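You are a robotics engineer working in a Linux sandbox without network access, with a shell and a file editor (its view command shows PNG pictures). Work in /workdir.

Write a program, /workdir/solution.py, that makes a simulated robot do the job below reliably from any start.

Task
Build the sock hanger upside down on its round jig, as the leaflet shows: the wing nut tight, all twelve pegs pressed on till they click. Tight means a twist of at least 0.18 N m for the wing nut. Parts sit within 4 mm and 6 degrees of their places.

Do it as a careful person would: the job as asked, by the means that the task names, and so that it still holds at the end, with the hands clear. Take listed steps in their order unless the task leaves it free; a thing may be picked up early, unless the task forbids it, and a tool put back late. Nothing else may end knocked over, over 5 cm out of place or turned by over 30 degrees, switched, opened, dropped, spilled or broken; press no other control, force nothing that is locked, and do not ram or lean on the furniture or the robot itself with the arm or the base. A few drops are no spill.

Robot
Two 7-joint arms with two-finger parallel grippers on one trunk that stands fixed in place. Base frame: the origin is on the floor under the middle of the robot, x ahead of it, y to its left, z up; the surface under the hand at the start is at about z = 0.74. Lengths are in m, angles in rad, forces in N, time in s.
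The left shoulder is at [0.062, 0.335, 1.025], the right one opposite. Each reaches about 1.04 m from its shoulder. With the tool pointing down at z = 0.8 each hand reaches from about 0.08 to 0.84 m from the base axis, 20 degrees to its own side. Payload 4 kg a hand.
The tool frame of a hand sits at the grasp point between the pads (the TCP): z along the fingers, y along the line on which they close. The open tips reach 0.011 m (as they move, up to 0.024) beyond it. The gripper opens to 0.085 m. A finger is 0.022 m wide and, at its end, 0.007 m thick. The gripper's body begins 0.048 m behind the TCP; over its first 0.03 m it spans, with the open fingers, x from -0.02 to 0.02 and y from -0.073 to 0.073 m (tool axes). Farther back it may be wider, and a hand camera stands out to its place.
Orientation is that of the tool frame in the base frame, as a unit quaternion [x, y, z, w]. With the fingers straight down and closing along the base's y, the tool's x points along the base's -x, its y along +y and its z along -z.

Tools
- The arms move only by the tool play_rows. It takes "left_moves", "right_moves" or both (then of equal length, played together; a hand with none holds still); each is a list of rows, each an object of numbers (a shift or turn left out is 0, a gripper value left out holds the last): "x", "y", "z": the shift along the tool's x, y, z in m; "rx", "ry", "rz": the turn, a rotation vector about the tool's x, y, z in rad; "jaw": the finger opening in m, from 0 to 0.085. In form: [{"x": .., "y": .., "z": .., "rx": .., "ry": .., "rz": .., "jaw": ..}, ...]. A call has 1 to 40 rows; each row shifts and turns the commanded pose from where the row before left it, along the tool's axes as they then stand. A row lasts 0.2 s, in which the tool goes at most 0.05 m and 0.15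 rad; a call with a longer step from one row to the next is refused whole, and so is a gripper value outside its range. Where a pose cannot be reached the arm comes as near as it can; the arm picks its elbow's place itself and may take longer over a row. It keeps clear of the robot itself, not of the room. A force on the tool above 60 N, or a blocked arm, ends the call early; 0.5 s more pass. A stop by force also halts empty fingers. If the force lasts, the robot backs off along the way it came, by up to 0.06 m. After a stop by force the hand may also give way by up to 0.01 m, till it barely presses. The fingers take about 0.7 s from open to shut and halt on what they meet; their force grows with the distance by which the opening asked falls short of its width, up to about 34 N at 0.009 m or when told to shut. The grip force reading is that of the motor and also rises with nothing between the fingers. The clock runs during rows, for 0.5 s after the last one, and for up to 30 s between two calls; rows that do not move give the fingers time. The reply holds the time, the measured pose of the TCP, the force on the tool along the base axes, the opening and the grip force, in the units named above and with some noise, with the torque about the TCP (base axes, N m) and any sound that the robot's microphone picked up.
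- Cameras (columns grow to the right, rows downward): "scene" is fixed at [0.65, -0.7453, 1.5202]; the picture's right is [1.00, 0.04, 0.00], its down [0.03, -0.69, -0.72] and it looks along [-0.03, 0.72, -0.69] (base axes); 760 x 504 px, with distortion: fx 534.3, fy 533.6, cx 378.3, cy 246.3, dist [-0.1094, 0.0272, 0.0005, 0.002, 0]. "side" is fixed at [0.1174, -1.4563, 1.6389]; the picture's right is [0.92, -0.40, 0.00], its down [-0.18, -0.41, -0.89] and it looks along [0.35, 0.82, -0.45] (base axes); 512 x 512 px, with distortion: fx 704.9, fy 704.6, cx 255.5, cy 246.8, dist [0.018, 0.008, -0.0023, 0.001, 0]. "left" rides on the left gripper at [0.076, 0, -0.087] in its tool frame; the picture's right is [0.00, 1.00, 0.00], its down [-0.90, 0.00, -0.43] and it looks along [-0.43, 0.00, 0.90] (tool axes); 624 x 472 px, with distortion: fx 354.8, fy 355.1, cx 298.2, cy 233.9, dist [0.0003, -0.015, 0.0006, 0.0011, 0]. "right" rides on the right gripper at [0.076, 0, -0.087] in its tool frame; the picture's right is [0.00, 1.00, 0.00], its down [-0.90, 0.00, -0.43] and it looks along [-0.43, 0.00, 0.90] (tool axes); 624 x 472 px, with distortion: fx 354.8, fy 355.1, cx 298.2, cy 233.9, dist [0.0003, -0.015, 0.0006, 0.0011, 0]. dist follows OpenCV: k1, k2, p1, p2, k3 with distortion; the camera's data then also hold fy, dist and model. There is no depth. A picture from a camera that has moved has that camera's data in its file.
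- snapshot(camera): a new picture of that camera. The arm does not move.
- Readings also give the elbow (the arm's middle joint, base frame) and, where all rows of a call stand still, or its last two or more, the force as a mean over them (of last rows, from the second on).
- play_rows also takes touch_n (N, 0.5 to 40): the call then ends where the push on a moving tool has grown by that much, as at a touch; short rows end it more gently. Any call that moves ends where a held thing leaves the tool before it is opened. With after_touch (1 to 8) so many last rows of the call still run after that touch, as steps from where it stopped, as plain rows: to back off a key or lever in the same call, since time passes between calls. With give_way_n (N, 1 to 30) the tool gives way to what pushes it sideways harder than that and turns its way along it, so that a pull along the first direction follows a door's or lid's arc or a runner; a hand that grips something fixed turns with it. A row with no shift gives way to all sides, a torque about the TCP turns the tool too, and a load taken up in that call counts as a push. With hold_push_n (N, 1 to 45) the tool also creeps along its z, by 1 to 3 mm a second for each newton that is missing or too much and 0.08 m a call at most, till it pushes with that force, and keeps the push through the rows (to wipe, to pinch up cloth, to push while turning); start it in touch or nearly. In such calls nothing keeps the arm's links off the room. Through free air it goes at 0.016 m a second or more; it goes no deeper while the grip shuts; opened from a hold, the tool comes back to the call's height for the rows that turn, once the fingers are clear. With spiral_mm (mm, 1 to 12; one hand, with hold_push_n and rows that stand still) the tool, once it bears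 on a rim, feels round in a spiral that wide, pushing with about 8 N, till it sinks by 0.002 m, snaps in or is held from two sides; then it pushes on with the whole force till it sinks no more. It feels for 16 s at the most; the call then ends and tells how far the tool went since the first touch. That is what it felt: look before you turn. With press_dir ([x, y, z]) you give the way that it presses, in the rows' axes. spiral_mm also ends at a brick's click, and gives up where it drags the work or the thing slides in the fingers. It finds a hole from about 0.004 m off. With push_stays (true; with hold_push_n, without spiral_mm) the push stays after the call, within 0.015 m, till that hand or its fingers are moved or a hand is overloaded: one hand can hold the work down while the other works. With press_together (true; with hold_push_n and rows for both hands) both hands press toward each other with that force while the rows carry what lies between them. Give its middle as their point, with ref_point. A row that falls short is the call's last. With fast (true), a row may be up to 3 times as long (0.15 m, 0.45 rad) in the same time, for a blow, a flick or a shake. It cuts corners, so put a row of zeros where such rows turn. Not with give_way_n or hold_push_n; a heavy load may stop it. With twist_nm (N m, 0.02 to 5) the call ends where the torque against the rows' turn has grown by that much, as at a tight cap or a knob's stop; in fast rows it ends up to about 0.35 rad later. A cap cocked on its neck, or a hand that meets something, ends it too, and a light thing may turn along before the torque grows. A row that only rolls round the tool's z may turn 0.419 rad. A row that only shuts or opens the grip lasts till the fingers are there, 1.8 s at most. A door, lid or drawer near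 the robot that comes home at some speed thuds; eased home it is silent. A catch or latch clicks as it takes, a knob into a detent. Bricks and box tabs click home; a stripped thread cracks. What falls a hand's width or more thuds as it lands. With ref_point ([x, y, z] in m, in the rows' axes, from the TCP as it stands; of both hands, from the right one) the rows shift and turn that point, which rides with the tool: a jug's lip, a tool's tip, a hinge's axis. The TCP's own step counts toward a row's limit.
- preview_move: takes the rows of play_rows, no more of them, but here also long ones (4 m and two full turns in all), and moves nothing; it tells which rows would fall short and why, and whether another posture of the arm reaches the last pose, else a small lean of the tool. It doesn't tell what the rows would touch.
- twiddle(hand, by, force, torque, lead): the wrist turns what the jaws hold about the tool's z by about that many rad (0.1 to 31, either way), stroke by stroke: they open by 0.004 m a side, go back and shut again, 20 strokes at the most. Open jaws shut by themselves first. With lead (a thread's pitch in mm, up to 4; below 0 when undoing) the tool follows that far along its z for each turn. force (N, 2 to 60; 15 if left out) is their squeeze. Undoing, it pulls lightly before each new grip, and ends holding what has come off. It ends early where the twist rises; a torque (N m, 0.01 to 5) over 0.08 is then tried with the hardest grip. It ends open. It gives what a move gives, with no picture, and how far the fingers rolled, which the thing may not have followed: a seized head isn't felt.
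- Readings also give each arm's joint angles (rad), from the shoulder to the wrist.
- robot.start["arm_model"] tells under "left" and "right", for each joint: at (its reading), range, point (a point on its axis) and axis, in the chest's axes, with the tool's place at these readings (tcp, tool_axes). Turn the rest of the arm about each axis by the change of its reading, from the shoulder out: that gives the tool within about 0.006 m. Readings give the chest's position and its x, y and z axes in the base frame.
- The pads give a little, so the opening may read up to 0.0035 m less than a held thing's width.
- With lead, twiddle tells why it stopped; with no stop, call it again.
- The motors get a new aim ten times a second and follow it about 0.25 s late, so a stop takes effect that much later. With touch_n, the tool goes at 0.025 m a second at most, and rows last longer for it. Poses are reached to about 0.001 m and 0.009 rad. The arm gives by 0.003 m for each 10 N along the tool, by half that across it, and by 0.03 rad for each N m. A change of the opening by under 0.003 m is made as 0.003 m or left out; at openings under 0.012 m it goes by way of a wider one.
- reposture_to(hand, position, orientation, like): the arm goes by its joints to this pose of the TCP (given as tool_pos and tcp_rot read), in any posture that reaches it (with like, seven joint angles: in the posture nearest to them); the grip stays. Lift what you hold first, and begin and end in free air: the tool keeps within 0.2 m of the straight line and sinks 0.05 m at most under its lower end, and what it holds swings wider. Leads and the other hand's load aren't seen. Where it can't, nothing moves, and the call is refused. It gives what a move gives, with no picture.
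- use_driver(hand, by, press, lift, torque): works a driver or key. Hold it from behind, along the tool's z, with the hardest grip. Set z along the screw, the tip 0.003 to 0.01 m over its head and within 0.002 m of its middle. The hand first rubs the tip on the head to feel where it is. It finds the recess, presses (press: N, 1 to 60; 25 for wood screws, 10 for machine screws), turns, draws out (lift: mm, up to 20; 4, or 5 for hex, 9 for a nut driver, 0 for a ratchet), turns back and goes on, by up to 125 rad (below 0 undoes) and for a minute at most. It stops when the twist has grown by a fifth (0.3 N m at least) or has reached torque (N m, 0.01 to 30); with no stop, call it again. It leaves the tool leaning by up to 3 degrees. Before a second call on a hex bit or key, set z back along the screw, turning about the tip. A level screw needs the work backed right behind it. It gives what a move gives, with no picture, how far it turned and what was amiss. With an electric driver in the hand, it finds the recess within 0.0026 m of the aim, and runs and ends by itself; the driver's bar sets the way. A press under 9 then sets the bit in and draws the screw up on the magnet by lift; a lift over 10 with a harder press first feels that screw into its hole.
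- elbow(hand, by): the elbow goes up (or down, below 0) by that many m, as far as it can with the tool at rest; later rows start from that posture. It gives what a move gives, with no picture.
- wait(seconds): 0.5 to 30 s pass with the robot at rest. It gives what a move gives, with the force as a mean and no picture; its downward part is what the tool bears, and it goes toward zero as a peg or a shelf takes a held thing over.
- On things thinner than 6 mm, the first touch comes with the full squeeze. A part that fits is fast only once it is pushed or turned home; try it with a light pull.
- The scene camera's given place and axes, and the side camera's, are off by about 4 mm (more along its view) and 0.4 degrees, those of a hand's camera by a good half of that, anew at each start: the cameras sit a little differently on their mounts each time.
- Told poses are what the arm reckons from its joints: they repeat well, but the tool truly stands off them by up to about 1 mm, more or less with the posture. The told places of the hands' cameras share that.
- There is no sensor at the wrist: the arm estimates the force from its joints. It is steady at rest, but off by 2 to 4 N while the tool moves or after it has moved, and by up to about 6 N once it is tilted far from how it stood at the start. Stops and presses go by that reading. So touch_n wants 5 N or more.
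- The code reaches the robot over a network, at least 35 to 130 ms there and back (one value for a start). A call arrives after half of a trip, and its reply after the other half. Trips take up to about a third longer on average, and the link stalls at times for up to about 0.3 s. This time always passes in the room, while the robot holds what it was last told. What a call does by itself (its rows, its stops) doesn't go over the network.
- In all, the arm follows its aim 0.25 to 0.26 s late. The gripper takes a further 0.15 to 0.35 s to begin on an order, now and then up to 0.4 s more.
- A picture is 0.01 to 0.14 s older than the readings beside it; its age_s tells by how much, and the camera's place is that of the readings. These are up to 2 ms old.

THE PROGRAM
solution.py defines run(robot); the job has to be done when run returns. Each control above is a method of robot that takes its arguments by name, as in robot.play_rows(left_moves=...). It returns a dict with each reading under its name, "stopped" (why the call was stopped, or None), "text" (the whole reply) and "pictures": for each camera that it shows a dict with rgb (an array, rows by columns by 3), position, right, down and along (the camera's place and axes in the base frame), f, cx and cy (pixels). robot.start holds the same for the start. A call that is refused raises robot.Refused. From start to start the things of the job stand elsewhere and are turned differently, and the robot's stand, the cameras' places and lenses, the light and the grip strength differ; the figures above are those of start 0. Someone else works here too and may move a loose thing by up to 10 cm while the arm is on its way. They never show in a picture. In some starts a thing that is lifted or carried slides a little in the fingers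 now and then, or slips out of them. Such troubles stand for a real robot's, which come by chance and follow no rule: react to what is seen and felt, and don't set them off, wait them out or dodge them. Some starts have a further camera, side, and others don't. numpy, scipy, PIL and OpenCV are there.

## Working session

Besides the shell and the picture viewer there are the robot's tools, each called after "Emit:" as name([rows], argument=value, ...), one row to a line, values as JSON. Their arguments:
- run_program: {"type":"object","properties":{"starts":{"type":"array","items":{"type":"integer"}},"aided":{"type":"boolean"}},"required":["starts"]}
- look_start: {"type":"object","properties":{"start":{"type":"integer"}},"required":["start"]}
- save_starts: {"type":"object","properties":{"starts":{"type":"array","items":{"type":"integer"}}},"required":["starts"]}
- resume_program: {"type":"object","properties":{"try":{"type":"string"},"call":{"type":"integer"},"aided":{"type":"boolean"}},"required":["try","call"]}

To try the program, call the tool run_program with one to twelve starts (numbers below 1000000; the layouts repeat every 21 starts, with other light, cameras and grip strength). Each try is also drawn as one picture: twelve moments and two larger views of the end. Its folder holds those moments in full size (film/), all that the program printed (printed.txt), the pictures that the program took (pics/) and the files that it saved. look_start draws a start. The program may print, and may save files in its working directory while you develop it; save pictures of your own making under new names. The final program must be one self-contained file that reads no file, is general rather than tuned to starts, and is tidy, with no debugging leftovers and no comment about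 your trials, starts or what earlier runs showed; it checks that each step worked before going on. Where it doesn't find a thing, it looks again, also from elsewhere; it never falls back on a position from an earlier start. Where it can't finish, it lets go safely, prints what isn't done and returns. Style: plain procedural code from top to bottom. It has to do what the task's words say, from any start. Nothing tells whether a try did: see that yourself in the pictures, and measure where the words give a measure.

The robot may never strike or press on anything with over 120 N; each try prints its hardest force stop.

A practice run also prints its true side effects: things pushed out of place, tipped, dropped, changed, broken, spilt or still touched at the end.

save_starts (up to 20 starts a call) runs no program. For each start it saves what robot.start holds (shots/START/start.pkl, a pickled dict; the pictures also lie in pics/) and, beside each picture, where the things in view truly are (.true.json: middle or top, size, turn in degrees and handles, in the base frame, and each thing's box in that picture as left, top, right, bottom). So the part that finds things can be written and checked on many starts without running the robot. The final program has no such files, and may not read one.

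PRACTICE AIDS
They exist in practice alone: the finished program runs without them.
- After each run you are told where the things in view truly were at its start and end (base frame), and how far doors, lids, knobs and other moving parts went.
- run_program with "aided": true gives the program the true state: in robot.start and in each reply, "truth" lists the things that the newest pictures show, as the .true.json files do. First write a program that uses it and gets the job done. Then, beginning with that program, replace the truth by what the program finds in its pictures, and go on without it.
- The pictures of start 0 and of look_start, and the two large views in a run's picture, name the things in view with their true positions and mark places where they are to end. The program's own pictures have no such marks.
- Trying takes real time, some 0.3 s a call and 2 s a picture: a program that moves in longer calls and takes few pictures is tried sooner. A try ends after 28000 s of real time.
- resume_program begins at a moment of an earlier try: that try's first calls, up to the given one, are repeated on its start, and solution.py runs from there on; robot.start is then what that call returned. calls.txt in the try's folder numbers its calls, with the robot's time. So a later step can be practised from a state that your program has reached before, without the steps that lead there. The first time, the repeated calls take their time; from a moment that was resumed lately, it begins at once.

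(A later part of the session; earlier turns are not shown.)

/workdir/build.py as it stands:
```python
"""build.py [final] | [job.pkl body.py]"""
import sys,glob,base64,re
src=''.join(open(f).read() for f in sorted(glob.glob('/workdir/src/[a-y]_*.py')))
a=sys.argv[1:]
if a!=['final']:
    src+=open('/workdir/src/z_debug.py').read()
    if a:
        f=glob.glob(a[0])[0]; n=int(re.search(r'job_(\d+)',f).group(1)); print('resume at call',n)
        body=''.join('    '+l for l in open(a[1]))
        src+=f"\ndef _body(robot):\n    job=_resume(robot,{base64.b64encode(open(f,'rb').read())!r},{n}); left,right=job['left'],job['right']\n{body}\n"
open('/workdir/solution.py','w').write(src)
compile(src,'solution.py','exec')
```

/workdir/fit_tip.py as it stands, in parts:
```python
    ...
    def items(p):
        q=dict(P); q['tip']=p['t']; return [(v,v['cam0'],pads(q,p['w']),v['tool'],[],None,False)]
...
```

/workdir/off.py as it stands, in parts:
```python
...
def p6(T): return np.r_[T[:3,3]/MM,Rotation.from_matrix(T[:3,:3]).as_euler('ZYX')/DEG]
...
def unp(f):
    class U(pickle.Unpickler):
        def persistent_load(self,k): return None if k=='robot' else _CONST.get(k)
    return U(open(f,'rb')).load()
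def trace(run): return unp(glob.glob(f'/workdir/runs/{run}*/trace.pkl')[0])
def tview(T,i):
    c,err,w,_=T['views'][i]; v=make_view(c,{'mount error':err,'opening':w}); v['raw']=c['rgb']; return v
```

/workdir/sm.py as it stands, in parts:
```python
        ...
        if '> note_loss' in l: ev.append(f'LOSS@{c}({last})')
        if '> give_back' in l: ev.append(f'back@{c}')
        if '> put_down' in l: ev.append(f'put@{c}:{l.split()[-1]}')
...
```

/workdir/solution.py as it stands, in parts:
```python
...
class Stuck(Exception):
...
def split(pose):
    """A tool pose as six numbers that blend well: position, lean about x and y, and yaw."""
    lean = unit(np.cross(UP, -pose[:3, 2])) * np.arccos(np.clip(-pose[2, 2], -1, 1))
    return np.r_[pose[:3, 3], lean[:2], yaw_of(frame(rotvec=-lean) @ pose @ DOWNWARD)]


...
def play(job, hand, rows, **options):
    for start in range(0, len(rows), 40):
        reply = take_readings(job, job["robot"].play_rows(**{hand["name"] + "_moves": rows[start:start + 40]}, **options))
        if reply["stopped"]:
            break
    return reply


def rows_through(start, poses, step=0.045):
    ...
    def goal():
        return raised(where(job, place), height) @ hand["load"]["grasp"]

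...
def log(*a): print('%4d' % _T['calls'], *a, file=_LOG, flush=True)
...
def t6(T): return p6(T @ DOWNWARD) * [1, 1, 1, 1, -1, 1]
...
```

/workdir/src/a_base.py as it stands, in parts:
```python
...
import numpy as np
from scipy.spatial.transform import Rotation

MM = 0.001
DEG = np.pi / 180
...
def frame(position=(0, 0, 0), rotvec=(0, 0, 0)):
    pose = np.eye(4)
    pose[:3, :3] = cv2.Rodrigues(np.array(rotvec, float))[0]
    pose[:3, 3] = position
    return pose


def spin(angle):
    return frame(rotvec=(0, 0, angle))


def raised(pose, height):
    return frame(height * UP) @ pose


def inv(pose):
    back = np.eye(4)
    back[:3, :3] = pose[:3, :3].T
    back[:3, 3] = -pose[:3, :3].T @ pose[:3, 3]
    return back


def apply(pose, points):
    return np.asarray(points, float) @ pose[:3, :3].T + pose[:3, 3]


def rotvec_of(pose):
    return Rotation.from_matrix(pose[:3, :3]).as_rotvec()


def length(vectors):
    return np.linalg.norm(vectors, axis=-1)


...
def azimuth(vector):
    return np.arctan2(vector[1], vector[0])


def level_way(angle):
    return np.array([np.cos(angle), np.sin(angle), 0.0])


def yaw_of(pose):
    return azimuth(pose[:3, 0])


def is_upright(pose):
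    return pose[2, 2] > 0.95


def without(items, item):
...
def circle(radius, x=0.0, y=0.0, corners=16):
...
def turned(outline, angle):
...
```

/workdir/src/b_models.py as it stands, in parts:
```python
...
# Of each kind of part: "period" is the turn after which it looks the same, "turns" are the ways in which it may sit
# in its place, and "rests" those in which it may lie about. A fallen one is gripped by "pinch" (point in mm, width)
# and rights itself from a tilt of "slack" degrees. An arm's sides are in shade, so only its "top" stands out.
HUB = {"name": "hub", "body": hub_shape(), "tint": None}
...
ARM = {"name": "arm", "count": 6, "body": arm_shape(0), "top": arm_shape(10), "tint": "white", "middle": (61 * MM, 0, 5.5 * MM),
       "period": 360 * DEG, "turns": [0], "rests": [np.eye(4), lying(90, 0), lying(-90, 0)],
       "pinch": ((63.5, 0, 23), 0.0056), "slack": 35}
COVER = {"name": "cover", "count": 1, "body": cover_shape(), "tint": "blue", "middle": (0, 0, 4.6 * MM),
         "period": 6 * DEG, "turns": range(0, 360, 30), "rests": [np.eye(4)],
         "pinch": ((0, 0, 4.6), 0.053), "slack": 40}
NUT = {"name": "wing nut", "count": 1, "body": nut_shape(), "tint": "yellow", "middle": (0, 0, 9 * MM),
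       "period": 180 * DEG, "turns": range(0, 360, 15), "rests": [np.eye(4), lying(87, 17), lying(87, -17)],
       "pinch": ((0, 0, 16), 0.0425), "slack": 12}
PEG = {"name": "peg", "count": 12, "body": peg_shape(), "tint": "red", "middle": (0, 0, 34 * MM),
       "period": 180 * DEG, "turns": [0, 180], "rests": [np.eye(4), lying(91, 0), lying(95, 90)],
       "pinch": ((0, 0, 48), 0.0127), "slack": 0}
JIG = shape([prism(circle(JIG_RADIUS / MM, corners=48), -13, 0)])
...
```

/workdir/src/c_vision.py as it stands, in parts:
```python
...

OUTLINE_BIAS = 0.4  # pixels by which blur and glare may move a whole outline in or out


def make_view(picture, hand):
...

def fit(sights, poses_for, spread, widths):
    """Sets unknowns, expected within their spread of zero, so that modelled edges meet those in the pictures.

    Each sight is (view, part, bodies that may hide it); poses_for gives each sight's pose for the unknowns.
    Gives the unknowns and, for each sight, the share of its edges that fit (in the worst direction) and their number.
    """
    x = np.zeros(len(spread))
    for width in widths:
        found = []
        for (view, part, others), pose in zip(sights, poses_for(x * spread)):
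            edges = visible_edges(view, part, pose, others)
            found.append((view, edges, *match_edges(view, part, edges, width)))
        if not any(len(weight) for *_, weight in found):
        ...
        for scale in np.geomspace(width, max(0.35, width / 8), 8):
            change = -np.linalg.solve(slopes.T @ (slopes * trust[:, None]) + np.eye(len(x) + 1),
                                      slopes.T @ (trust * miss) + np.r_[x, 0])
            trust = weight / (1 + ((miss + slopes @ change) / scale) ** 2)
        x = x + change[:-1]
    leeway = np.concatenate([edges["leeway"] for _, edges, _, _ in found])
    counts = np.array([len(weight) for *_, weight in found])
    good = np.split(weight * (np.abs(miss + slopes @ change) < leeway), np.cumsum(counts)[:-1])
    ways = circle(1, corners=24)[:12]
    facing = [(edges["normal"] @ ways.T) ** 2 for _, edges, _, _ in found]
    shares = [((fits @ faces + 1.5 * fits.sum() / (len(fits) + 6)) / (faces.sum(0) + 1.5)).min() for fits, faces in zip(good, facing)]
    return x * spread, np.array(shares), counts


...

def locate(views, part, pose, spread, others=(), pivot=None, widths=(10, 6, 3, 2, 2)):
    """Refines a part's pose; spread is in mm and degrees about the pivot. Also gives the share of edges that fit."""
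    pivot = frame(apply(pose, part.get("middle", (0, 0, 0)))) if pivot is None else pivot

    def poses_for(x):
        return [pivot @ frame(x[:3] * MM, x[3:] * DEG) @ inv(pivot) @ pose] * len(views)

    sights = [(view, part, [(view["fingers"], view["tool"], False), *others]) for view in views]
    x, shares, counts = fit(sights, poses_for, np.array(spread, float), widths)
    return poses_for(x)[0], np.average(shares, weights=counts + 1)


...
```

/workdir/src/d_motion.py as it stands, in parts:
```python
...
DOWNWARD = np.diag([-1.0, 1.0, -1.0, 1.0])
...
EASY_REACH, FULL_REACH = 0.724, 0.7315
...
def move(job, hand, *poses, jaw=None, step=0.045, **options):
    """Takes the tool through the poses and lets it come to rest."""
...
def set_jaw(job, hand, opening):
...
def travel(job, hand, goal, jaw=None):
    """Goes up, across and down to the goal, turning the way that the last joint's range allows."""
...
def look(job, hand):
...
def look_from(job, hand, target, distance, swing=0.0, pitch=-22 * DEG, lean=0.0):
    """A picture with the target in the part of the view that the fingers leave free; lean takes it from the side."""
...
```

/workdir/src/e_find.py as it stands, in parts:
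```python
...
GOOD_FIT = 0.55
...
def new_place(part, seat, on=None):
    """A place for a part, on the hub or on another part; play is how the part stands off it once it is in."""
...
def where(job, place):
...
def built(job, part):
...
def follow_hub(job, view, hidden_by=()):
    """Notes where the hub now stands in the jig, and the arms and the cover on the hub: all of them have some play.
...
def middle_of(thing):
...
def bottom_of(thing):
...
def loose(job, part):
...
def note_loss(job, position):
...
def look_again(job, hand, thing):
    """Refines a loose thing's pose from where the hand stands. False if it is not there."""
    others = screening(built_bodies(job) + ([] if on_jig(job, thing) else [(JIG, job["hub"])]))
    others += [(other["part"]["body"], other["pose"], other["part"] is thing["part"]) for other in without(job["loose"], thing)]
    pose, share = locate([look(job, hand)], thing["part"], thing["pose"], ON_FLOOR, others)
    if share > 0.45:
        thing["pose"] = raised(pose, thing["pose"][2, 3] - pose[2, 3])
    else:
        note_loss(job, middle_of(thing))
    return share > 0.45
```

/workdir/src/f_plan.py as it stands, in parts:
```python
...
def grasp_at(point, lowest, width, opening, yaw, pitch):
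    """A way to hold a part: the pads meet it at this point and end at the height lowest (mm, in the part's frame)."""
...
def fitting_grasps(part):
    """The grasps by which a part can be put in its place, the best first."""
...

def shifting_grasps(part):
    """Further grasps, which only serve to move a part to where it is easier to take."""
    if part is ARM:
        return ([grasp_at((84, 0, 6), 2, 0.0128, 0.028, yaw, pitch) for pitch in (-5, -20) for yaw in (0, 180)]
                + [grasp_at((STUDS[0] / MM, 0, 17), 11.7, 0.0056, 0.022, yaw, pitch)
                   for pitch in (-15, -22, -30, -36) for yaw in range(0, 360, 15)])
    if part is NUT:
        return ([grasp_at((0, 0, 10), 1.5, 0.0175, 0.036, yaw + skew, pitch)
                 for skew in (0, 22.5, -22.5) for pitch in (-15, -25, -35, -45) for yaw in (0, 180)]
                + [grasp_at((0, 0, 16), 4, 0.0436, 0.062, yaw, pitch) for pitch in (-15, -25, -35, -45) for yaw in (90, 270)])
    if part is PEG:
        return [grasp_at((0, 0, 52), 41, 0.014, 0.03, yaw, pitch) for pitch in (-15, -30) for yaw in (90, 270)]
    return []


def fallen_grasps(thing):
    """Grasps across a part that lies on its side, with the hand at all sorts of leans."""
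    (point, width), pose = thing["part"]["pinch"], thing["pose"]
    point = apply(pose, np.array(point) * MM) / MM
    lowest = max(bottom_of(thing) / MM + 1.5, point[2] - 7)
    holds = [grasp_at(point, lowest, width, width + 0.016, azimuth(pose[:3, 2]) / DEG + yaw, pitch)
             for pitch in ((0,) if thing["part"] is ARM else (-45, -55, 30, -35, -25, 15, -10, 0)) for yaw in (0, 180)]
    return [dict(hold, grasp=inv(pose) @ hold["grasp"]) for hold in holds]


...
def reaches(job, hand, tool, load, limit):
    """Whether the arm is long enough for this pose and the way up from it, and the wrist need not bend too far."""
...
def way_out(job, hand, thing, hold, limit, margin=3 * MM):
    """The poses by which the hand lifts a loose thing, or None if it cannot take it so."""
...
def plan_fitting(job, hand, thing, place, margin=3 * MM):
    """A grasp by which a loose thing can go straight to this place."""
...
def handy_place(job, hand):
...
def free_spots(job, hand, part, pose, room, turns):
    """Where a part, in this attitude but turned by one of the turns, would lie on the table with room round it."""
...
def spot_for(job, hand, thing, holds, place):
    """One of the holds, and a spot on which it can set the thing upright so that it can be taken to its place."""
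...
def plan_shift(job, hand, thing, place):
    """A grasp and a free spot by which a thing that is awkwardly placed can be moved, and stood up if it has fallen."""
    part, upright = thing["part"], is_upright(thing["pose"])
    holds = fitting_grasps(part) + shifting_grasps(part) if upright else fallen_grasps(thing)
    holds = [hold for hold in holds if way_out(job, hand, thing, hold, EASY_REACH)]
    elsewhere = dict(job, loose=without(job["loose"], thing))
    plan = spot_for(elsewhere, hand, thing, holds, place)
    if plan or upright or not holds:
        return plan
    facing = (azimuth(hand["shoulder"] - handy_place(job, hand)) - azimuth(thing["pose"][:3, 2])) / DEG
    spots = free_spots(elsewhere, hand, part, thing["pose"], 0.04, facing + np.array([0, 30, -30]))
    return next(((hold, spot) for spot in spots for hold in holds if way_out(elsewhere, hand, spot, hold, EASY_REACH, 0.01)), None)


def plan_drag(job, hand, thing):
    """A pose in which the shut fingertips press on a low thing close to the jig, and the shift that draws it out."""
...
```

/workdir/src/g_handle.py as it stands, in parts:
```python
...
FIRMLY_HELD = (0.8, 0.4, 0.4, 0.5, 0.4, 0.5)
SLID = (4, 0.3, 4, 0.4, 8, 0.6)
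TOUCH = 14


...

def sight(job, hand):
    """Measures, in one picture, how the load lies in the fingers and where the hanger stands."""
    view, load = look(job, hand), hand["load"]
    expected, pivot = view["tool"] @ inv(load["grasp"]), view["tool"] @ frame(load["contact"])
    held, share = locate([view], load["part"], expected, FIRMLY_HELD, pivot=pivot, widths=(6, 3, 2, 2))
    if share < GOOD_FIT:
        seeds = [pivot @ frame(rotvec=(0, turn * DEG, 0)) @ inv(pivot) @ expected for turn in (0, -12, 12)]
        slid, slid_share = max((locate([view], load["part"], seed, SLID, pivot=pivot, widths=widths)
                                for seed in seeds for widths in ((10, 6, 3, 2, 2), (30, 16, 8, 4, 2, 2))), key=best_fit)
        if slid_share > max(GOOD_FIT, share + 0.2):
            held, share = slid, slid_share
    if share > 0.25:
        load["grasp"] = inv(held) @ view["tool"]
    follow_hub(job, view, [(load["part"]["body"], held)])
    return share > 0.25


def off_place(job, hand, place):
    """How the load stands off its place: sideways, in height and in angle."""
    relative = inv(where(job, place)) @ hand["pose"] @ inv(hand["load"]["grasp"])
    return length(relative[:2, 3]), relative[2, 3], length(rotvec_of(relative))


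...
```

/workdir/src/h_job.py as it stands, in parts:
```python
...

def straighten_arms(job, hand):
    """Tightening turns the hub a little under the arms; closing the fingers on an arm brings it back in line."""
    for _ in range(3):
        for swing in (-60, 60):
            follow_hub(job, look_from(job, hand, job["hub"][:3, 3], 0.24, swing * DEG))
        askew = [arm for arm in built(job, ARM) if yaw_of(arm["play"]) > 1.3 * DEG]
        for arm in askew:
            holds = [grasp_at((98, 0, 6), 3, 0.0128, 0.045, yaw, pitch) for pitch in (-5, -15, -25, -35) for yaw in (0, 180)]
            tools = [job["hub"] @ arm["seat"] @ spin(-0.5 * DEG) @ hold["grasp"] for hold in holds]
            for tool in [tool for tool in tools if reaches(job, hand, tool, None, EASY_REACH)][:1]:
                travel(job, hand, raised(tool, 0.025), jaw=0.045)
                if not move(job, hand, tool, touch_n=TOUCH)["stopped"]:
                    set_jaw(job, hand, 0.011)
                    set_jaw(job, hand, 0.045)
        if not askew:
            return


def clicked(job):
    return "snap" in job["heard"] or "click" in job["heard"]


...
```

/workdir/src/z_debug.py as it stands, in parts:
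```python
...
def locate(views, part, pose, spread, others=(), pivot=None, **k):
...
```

```bash
cd /workdir && cp -r src tmp/src_023 && python - <<'E'
import re
def sub(f,a,b,n=1):
    s=open(f).read(); assert s.count(a)>=1,(f,a); 
    assert n==0 or s.count(a)==n,(f,a,s.count(a))
    open(f,'w').write(s.replace(a,b))
c='src/c_vision.py'
sub(c,'OUTLINE_BIAS = 0.4  # pixels by which blur and glare may move a whole outline in or out\n',
 'OUTLINE_BIAS = 0.4  # pixels by which blur and glare may move a whole outline in or out\nALL_WAYS = circle(1, corners=24)[:12]\n')
sub(c,'def fit(sights, poses_for, spread, widths):','def fit(sights, poses_for, spread, widths, ways=ALL_WAYS):')
sub(c,'the share of its edges that fit (in the worst direction) and their number.','the share of its edges that fit (in the worst of the ways) and their number.')
sub(c,'    ways = circle(1, corners=24)[:12]\n','')
sub(c,'pivot=None, widths=(10, 6, 3, 2, 2)):','pivot=None, widths=(10, 6, 3, 2, 2), ways=ALL_WAYS):')
sub(c,'np.array(spread, float), widths)','np.array(spread, float), widths, ways)')
b='src/b_models.py'
sub(b,'''# in its place, and "rests" those in which it may lie about. A fallen one is gripped by "pinch" (point in mm, width)
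# and rights itself from a tilt of "slack" degrees. An arm's sides are in shade, so only its "top" stands out.''',
'''# in its place, and "rests" those in which it may lie about. "grips" are points (mm) to move it by. A fallen one is
# stood up by its "pinch" (point, width) and rights itself from a tilt of "slack" degrees. An arm's sides are in shade,
# so only its "top" stands out.''')
sub(b,'''       "pinch": ((63.5, 0, 23), 0.0056)''','''       "grips": [(48, 0, 6), (84, 0, 6), (63.5, 0, 18)], "pinch": ((63.5, 0, 23), 0.0056)''')
sub(b,'''         "pinch": ((0, 0, 4.6), 0.053)''','''         "grips": [(0, 0, 4.6)], "pinch": ((0, 0, 4.6), 0.053)''')
sub(b,'''       "pinch": ((0, 0, 16), 0.0425)''','''       "grips": [(0, 0, 7), (20, 0, 18), (-20, 0, 18)], "pinch": ((0, 0, 16), 0.0425)''')
sub(b,'''       "pinch": ((0, 0, 48), 0.0127)''','''       "grips": [(0, 0, 48), (0, 0, 30), (0, 0, 62), (0, 0, 5)], "pinch": ((0, 0, 48), 0.0127)''')
f='src/f_plan.py'
s=open(f).read()
i,j=s.index('def shifting_grasps'),s.index('def fallen_grasps')
s=s[:i]+'''def rough_grasps(thing):
    """Grasps from all sides on a thing as it lies, the narrowest first. They only serve to move it."""
    pose, holds = thing["pose"], []
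    for grip in thing["part"]["grips"]:
        point = apply(pose, np.array(grip) * MM) / MM
        lowest = max(bottom_of(thing) / MM + 1.5, point[2] - 6.3)
        dots = apply(pose, thing["part"]["body"]["dots"]) / MM
        yaws = yaw_of(pose) + np.arange(0, 360, 15) * DEG
        seen = [turned((dots - point)[dots[:, 2] > lowest, :2], -yaw) for yaw in yaws]
        spans = [flat[np.abs(flat[:, 0]) < 11, 1] for flat in seen]
        widths = np.array([np.ptp(span) for span in spans])
        for yaw, span, width, squeezed in zip(yaws, spans, widths, minimum_filter1d(widths, 5, mode="wrap")):
            centre = point + level_way(yaw + 90 * DEG) * (span.min() + width / 2)
            if width < min(squeezed + 5, 60):
                holds += [grasp_at(centre, lowest, round(squeezed) * MM, round(width + 13) * MM, yaw / DEG, pitch)
                          for pitch in (-15, -30, 0, -45, 15)]
    return [dict(hold, grasp=inv(pose) @ hold["grasp"]) for hold in sorted(holds, key=lambda hold: hold["opening"])]


'''+s[j:]
s=s.replace('''    part, upright = thing["part"], is_upright(thing["pose"])
    holds = fitting_grasps(part) + shifting_grasps(part) if upright else fallen_grasps(thing)
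    holds = [hold for hold in holds if way_out(job, hand, thing, hold, EASY_REACH)]
    elsewhere = dict(job, loose=without(job["loose"], thing))
    plan = spot_for(elsewhere, hand, thing, holds, place)
    if plan or upright or not holds:
        return plan
    facing = (azimuth(hand["shoulder"] - handy_place(job, hand)) - azimuth(thing["pose"][:3, 2])) / DEG
    spots = free_spots(elsewhere, hand, part, thing["pose"], 0.04, facing + np.array([0, 30, -30]))
''','''    def possible(holds):
        return list(itertools.islice((hold for hold in holds if way_out(job, hand, thing, hold, EASY_REACH)), 16))

    part, elsewhere = thing["part"], dict(job, loose=without(job["loose"], thing))
    if is_upright(thing["pose"]):
        return spot_for(elsewhere, hand, thing, possible(fitting_grasps(part) + rough_grasps(thing)), place)
    if plan := spot_for(elsewhere, hand, thing, possible(fallen_grasps(thing)), place):
        return plan
    holds = possible(rough_grasps(thing))
    facing = (azimuth(hand["shoulder"] - handy_place(job, hand)) - azimuth(thing["pose"][:3, 2])) / DEG
    spots = free_spots(elsewhere, hand, part, thing["pose"], 0.04, facing + np.array([0, 30, -30])) if holds else ()
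''')
open(f,'w').write(s)
sub('src/a_base.py','from scipy.spatial','from scipy.ndimage import minimum_filter1d\nfrom scipy.spatial')
e='src/e_find.py'
sub(e,'''    if share > 0.45:
        thing["pose"] = raised(pose, thing["pose"][2, 3] - pose[2, 3])
    else:
        note_loss(job, middle_of(thing))
    return share > 0.45''','''    if share < 0.33:
        note_loss(job, middle_of(thing))
        return False
    thing["pose"] = raised(pose, thing["pose"][2, 3] - pose[2, 3])
    return True''')
E
cat > tmp/t21.py <<'E'
exec(open('/workdir/off.py').read())
job=unp('/workdir/runs/023_start10/job_0193_fill.pkl'); hand=job['right']
nut=loose(job,NUT)[0]; print(p6(nut['pose']))
place=new_place(NUT,frame((0,0,0.0277)))
def how(thing,place,hand):
    t=time.time()
    if plan_fitting(job,hand,thing,place): return 'direct',time.time()-t,None
    p=plan_shift(job,hand,thing,place)
    if p: return 'shift' if is_upright(thing['pose']) or not is_upright(p[1]['pose']) and thing['part']['slack']<20 else 'standup',time.time()-t,p
    return ('drag' if plan_drag(job,hand,thing) else 'none'),time.time()-t,None
r=how(nut,place,hand); print(r[:2]); h=r[2][0]; print(p6(h['grasp']@DOWNWARD),h['width'],h['opening'],p6(r[2][1]['pose']))
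rng=np.random.default_rng(0); res=[]
for k in range(60):
    while 1:
        pose=frame((rng.uniform(.715,.9),rng.uniform(-.38,-.1),job['table']),(0,0,rng.uniform(0,3.14)))
        if 0.175<length(pose[:2,3]-job['hub'][:2,3])<0.26+0.15*(k%3==0): break
    nut['pose']=pose; r=how(nut,place,hand); res.append(r[0])
    if r[0] not in('direct','shift') or r[1]>8: print(p6(pose)[[0,1,3]],'r%.0f'%(1e3*length(pose[:2,3]-job['hub'][:2,3])),r[0],'%.1f'%r[1])
print({a:res.count(a) for a in set(res)})
E
time python tmp/t21.py
```

```text
[ 731.35 -199.58  740.68  108.91    0.      0.01]
('shift', 1.1623151302337646)
[20.    0.   35.99  0.   -0.   -0.01] 0.004 0.017 [ 748.11 -320.16  740.68  138.91   -0.     -0.  ]
[ 804.88 -130.94  168.04] r175 drag 0.2
[ 791.71 -174.34  127.94] r203 drag 0.1
[ 886.57 -108.98    2.65] r226 drag 0.2
[ 874.77 -105.27  172.21] r214 drag 0.2
[ 720.25 -178.62    2.88] r181 drag 0.1
[ 824.88 -142.48   26.17] r197 drag 0.1
[ 856.69 -123.71   22.92] r209 drag 0.2
[ 836.2  -124.17   11.74] r193 drag 0.2
[ 845.2  -150.09  176.64] r217 drag 0.1
[ 813.45 -152.29  179.37] r197 drag 0.2
[ 801.35 -149.28  122.46] r187 drag 0.1
[ 847.55 -105.46  103.37] r191 drag 0.2
{'shift': 41, 'direct': 7, 'drag': 12}
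real	1m26.657s
user	1m26.702s
sys	0m0.048s
```

```bash
cd /workdir && cat > tmp/ed.py <<'E'
def sub(f,a,b,n=1):
    f='/workdir/src/'+f; s=open(f).read(); assert s.count(a)==n,(f,a,s.count(a))
    open(f,'w').write(s.replace(a,b))
def repl(f,start,end,new):
    f='/workdir/src/'+f; s=open(f).read(); i=s.index(start); j=s.index(end,i+1) if end else len(s)
    open(f,'w').write(s[:i]+new+s[j:])
E
python - <<'E'
exec(open('/workdir/tmp/ed.py').read())
repl('g_handle.py','def sight(','def off_place','''def sight(job, hand):
    """Measures, in one picture, how the load lies in the fingers and where the hanger stands."""
    view, load = look(job, hand), hand["load"]
    expected, pivot = view["tool"] @ inv(load["grasp"]), view["tool"] @ frame(load["contact"])
    held, share = locate([view], load["part"], expected, FIRMLY_HELD, pivot=pivot, widths=(6, 3, 2, 2), ways=SLIDING_WAY)
    if share < 0.4:
        seeds = [pivot @ frame(rotvec=(0, turn * DEG, 0)) @ inv(pivot) @ expected for turn in (0, -12, 12)]
        slid, slid_share = max((locate([view], load["part"], seed, SLID, pivot=pivot, widths=widths, ways=SLIDING_WAY)
                                for seed in seeds for widths in ((10, 6, 3, 2, 2), (30, 16, 8, 4, 2, 2))), key=best_fit)
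        if slid_share > max(GOOD_FIT, share + 0.25):
            held, share = slid, slid_share
    if share > 0.25:
        load["grasp"] = inv(held) @ view["tool"]
    follow_hub(job, view, [(load["part"]["body"], held)])
    return share > 0.25


''')
sub('g_handle.py','TOUCH = 14\n','SLIDING_WAY = np.array([(0.0, 1.0)])  # a part that slides between the pads moves up or down in the picture\nTOUCH = 14\n')
repl('h_job.py','def straighten_arms','def clicked','''def nudge(job, hand, pose):
    """Closes the fingers on the end of an arm so as to bring it to this pose, and opens them again."""
    holds = [grasp_at((98, 0, 6), 3, 0.0128, 0.05, yaw, pitch) for pitch in (-5, -15, -25, -35) for yaw in (0, 180)]
    for tool in [pose @ hold["grasp"] for hold in holds if reaches(job, hand, pose @ hold["grasp"], None, EASY_REACH)][:1]:
        travel(job, hand, raised(tool, 0.025), jaw=0.05)
        if not move(job, hand, tool, touch_n=TOUCH)["stopped"]:
            set_jaw(job, hand, 0.011)
            set_jaw(job, hand, 0.05)


def straighten_arms(job, hand):
    """Tightening turns the hub a little under the arms; nudges them back in line, first one way and then the other.

    The whole hanger gives way within its play in the jig, so each nudge goes as much further as the last fell short.
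    """
    def look_round():
        for swing in (-60, 60):
            follow_hub(job, look_from(job, hand, job["hub"][:3, 3], 0.24, swing * DEG))

    look_round()
    for sense in (1, -1):
        aims = {}
        for _ in range(6):
            askew = [(k, arm) for k, arm in enumerate(built(job, ARM)) if sense * yaw_of(arm["play"]) > 1.5 * DEG]
            if not askew:
                break
            for k, arm in askew:
                aims[k] = aims.get(k, where(job, arm)) @ spin(-yaw_of(arm["play"]))
                nudge(job, hand, aims[k])
            look_round()


''')
E
cat > tmp/t22.py <<'E'
# held fits: re-evaluate with vertical way
exec(open('/workdir/off.py').read())
for run in sys.argv[1:]:
    T=trace(run); seen=set(); out=[]
    for i,f in enumerate(T['fits']):
        if f['pivot'] is None or f['views'][0] in seen: continue
        seen.add(f['views'][0]); v=tview(T,f['views'][0])
        p,s=locate([v],f['part'],f['pose'],FIRMLY_HELD,pivot=f['pivot'],widths=(6,3,2,2),ways=SLIDING_WAY)
        pv=f['pivot']; w=[]
        for d in (frame((4*MM,0,0)),frame((0,0,4*MM)),frame(rotvec=(0,8*DEG,0))):
            q,t=locate([v],f['part'],pv@d@inv(pv)@p,FIRMLY_HELD,pivot=pv,widths=(6,3,2,2),ways=SLIDING_WAY); w.append(t)
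        out.append((f['part']['name'][0],round(t6p(v)) if 0 else 0,s,f['share'],*w))
    for k in 'acwp':
        a=np.array([o[2:] for o in out if o[0]==k])
        if len(a): print(run,k,len(a),'new min/p10/med',np.percentile(a[:,0],[0,10,50]),'old',np.percentile(a[:,1],[0,10,50]),'wrong x,z,r med',np.median(a[:,2:],0),'max',a[:,2:].max(0))
E
time python tmp/t22.py 023_start2 023_start3 023_start6
```

```text
023_start2 a 22 new min/p10/med [0.6  0.73 0.9 ] old [0.6  0.73 0.86] wrong x,z,r med [0.4  0.79 0.48] max [0.55 0.93 0.9 ]
023_start2 c 3 new min/p10/med [0.53 0.58 0.76] old [0.5  0.55 0.72] wrong x,z,r med [0.75 0.63 0.7 ] max [0.76 0.74 0.73]
023_start2 w 5 new min/p10/med [0.92 0.93 0.96] old [0.69 0.71 0.78] wrong x,z,r med [0.96 0.72 0.69] max [0.96 0.78 0.71]
023_start2 p 33 new min/p10/med [0.75 0.83 0.94] old [0.25 0.55 0.85] wrong x,z,r med [0.28 0.97 0.67] max [0.95 1.   0.84]
023_start3 a 24 new min/p10/med [0.64 0.74 0.91] old [0.54 0.67 0.86] wrong x,z,r med [0.43 0.83 0.34] max [0.65 0.96 0.87]
023_start3 c 6 new min/p10/med [0.59 0.7  0.81] old [0.59 0.62 0.7 ] wrong x,z,r med [0.83 0.79 0.62] max [0.87 0.81 0.65]
023_start3 w 3 new min/p10/med [0.89 0.9  0.95] old [0.72 0.74 0.78] wrong x,z,r med [0.88 0.79 0.58] max [0.88 0.82 0.58]
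023_start3 p 37 new min/p10/med [0.53 0.74 0.92] old [0.18 0.38 0.8 ] wrong x,z,r med [0.29 0.93 0.71] max [0.99 0.99 0.84]
023_start6 a 22 new min/p10/med [0.65 0.78 0.89] old [0.65 0.78 0.89] wrong x,z,r med [0.4  0.8  0.41] max [0.68 0.92 0.86]
023_start6 c 3 new min/p10/med [0.6  0.64 0.78] old [0.6  0.63 0.73] wrong x,z,r med [0.78 0.73 0.69] max [0.79 0.8  0.7 ]
023_start6 w 3 new min/p10/med [0.9  0.91 0.96] old [0.5  0.52 0.58] wrong x,z,r med [0.89 0.92 0.74] max [0.95 0.94 0.77]
023_start6 p 30 new min/p10/med [0.78 0.83 0.95] old [0.49 0.56 0.92] wrong x,z,r med [0.33 0.98 0.74] max [0.94 1.   0.82]
real	0m12.432s
user	0m12.053s
sys	0m0.527s
```

```bash
cd /workdir && python - <<'E'
exec(open('/workdir/tmp/ed.py').read())
sub('g_handle.py','    if share < 0.4:\n','    if share < 0.7:\n')
sub('g_handle.py','max(GOOD_FIT, share + 0.25)','max(0.7, share + 0.2)')
E
cat > tmp/t23.py <<'E'
exec(open('/workdir/off.py').read())
rng=np.random.default_rng(0)
def heldfit(v,part,expected,pivot):
    held, share = locate([v], part, expected, FIRMLY_HELD, pivot=pivot, widths=(6, 3, 2, 2), ways=SLIDING_WAY)
    if share < 0.7:
        seeds = [pivot @ frame(rotvec=(0, turn * DEG, 0)) @ inv(pivot) @ expected for turn in (0, -12, 12)]
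        slid, slid_share = max((locate([v], part, seed, SLID, pivot=pivot, widths=widths, ways=SLIDING_WAY)
                                for seed in seeds for widths in ((10, 6, 3, 2, 2), (30, 16, 8, 4, 2, 2))), key=best_fit)
        if slid_share > max(0.7, share + 0.2): return slid,slid_share,1
    return held,share,0
res={}
for run in sys.argv[1:]:
    T=trace(run); seen=set()
    for i,f in enumerate(T['fits']):
        if f['pivot'] is None or f['views'][0] in seen: continue
        seen.add(f['views'][0]); v=tview(T,f['views'][0]); pv=f['pivot']; part=f['part']
        if len(seen)%2: continue
        p,s,u=heldfit(v,part,f['pose'],pv)
        if u: print('slid used on true',run,i,part['name'],s)
        pitch=np.degrees(np.arccos(-v['tool'][2,2]))
        for k in range(2):
            d=frame((rng.uniform(-3,3)*MM,0,rng.uniform(-4,0)*MM),(0,rng.uniform(-8,8)*DEG,0))
            e=pv@d@inv(pv)@p
            for it in range(3): e,t,u=heldfit(v,part,e,pv)
            o=inv(p)@e; key=part['name']+('%d'%(pitch//30) if part is PEG else '')
            res.setdefault(key,[]).append((length(o[:2,3])/MM,abs(o[2,3])/MM,length(rotvec_of(o))/DEG,t))
for k,a in res.items():
    a=np.array(a); print(k,len(a),'med',np.median(a,0),'p80',np.percentile(a,80,0),'max',a.max(0))
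E
time python tmp/t23.py 023_start2 023_start3 023_start6
```

```text
arm 68 med [0.57 1.37 1.51 0.91] p80 [1.43 2.98 4.27 0.97] max [3.86 9.06 9.22 1.  ]
cover 10 med [0.33 0.77 3.62 0.77] p80 [0.5  1.04 5.65 0.8 ] max [1.07 1.78 7.44 0.83]
wing nut 12 med [1.09 1.09 3.44 0.85] p80 [2.34 2.15 4.3  0.94] max [3.09 3.24 7.75 0.98]
peg0 68 med [0.76 1.46 0.94 0.82] p80 [5.33 3.02 5.1  0.97] max [9.36 5.93 7.7  1.  ]
peg1 32 med [0.32 1.34 0.34 0.88] p80 [1.39 2.85 3.51 0.93] max [8.66 9.39 9.1  0.96]
real	0m22.180s
user	0m31.063s
sys	0m0.280s
```

```bash
cd /workdir && python - <<'E'
s=open('build.py').read()
s=s.replace("    if a:\n","    if a and a[0].endswith('.py'): src+=open(a[0]).read()\n    elif a:\n")
open('build.py','w').write(s)
E
cat > tmp/drop.py <<'E'

_RATES = {'arm': 0.0, 'cover': 0.0, 'wing nut': 0.0, 'peg': 0.3}; _MOST = {'arm': 1, 'cover': 1, 'wing nut': 1, 'peg': 3}
_travel = travel; _D = {}
def travel(job, hand, goal, jaw=None):
    global move
    load = hand['load']
    if 'rng' not in _D: _D['rng'] = np.random.default_rng(int(job['robot'].start['pictures']['scene']['rgb'].sum()))
    if load and not load.get('seen'):
        load['seen'] = True; key = load['part']['name']
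        far = length(goal[:2, 3] - job['hub'][:2, 3]) < 0.16
        if far and _D['rng'].random() < _RATES[key] and _D.get(key, 0) < _MOST[key]:
            _D[key] = _D.get(key, 0) + 1; keep = move
            def move(job, hand, *poses, **k):
                rows = rows_through(hand['pose'], poses); n = int(_D['rng'].uniform(0, 1) * max(len(rows) - 4, 1))
                rows[n]['jaw'] = load['opening']; play(job, hand, rows[:n + 4]); log('DROP', key, t6(hand['pose'])); print('DROP', key, _T['calls'], end='; ')
                return set_jaw(job, hand, 0.0)
            try: return _travel(job, hand, goal, jaw)
            finally: move = keep
    return _travel(job, hand, goal, jaw)
E
sed -i "s/_RATES = {.*'peg': 0.3};/_RATES = {'arm': 0.15, 'cover': 0.3, 'wing nut': 0.5, 'peg': 0.25};/" tmp/drop.py
python - <<'E'
s=open('/workdir/sm.py').read()
s=s.replace("        if '> give_back'","        if ' DROP ' in l: ev.append(f'DROP@{c}:'+l.split()[2])\n        if '> give_back'")
open('/workdir/sm.py','w').write(s)
E
python build.py tmp/drop.py && tail -20 solution.py | head -5
```

```text
    finally: _finish()

_RATES = {'arm': 0.15, 'cover': 0.3, 'wing nut': 0.5, 'peg': 0.25}; _MOST = {'arm': 1, 'cover': 1, 'wing nut': 1, 'peg': 3}
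_travel = travel; _D = {}
def travel(job, hand, goal, jaw=None):
```

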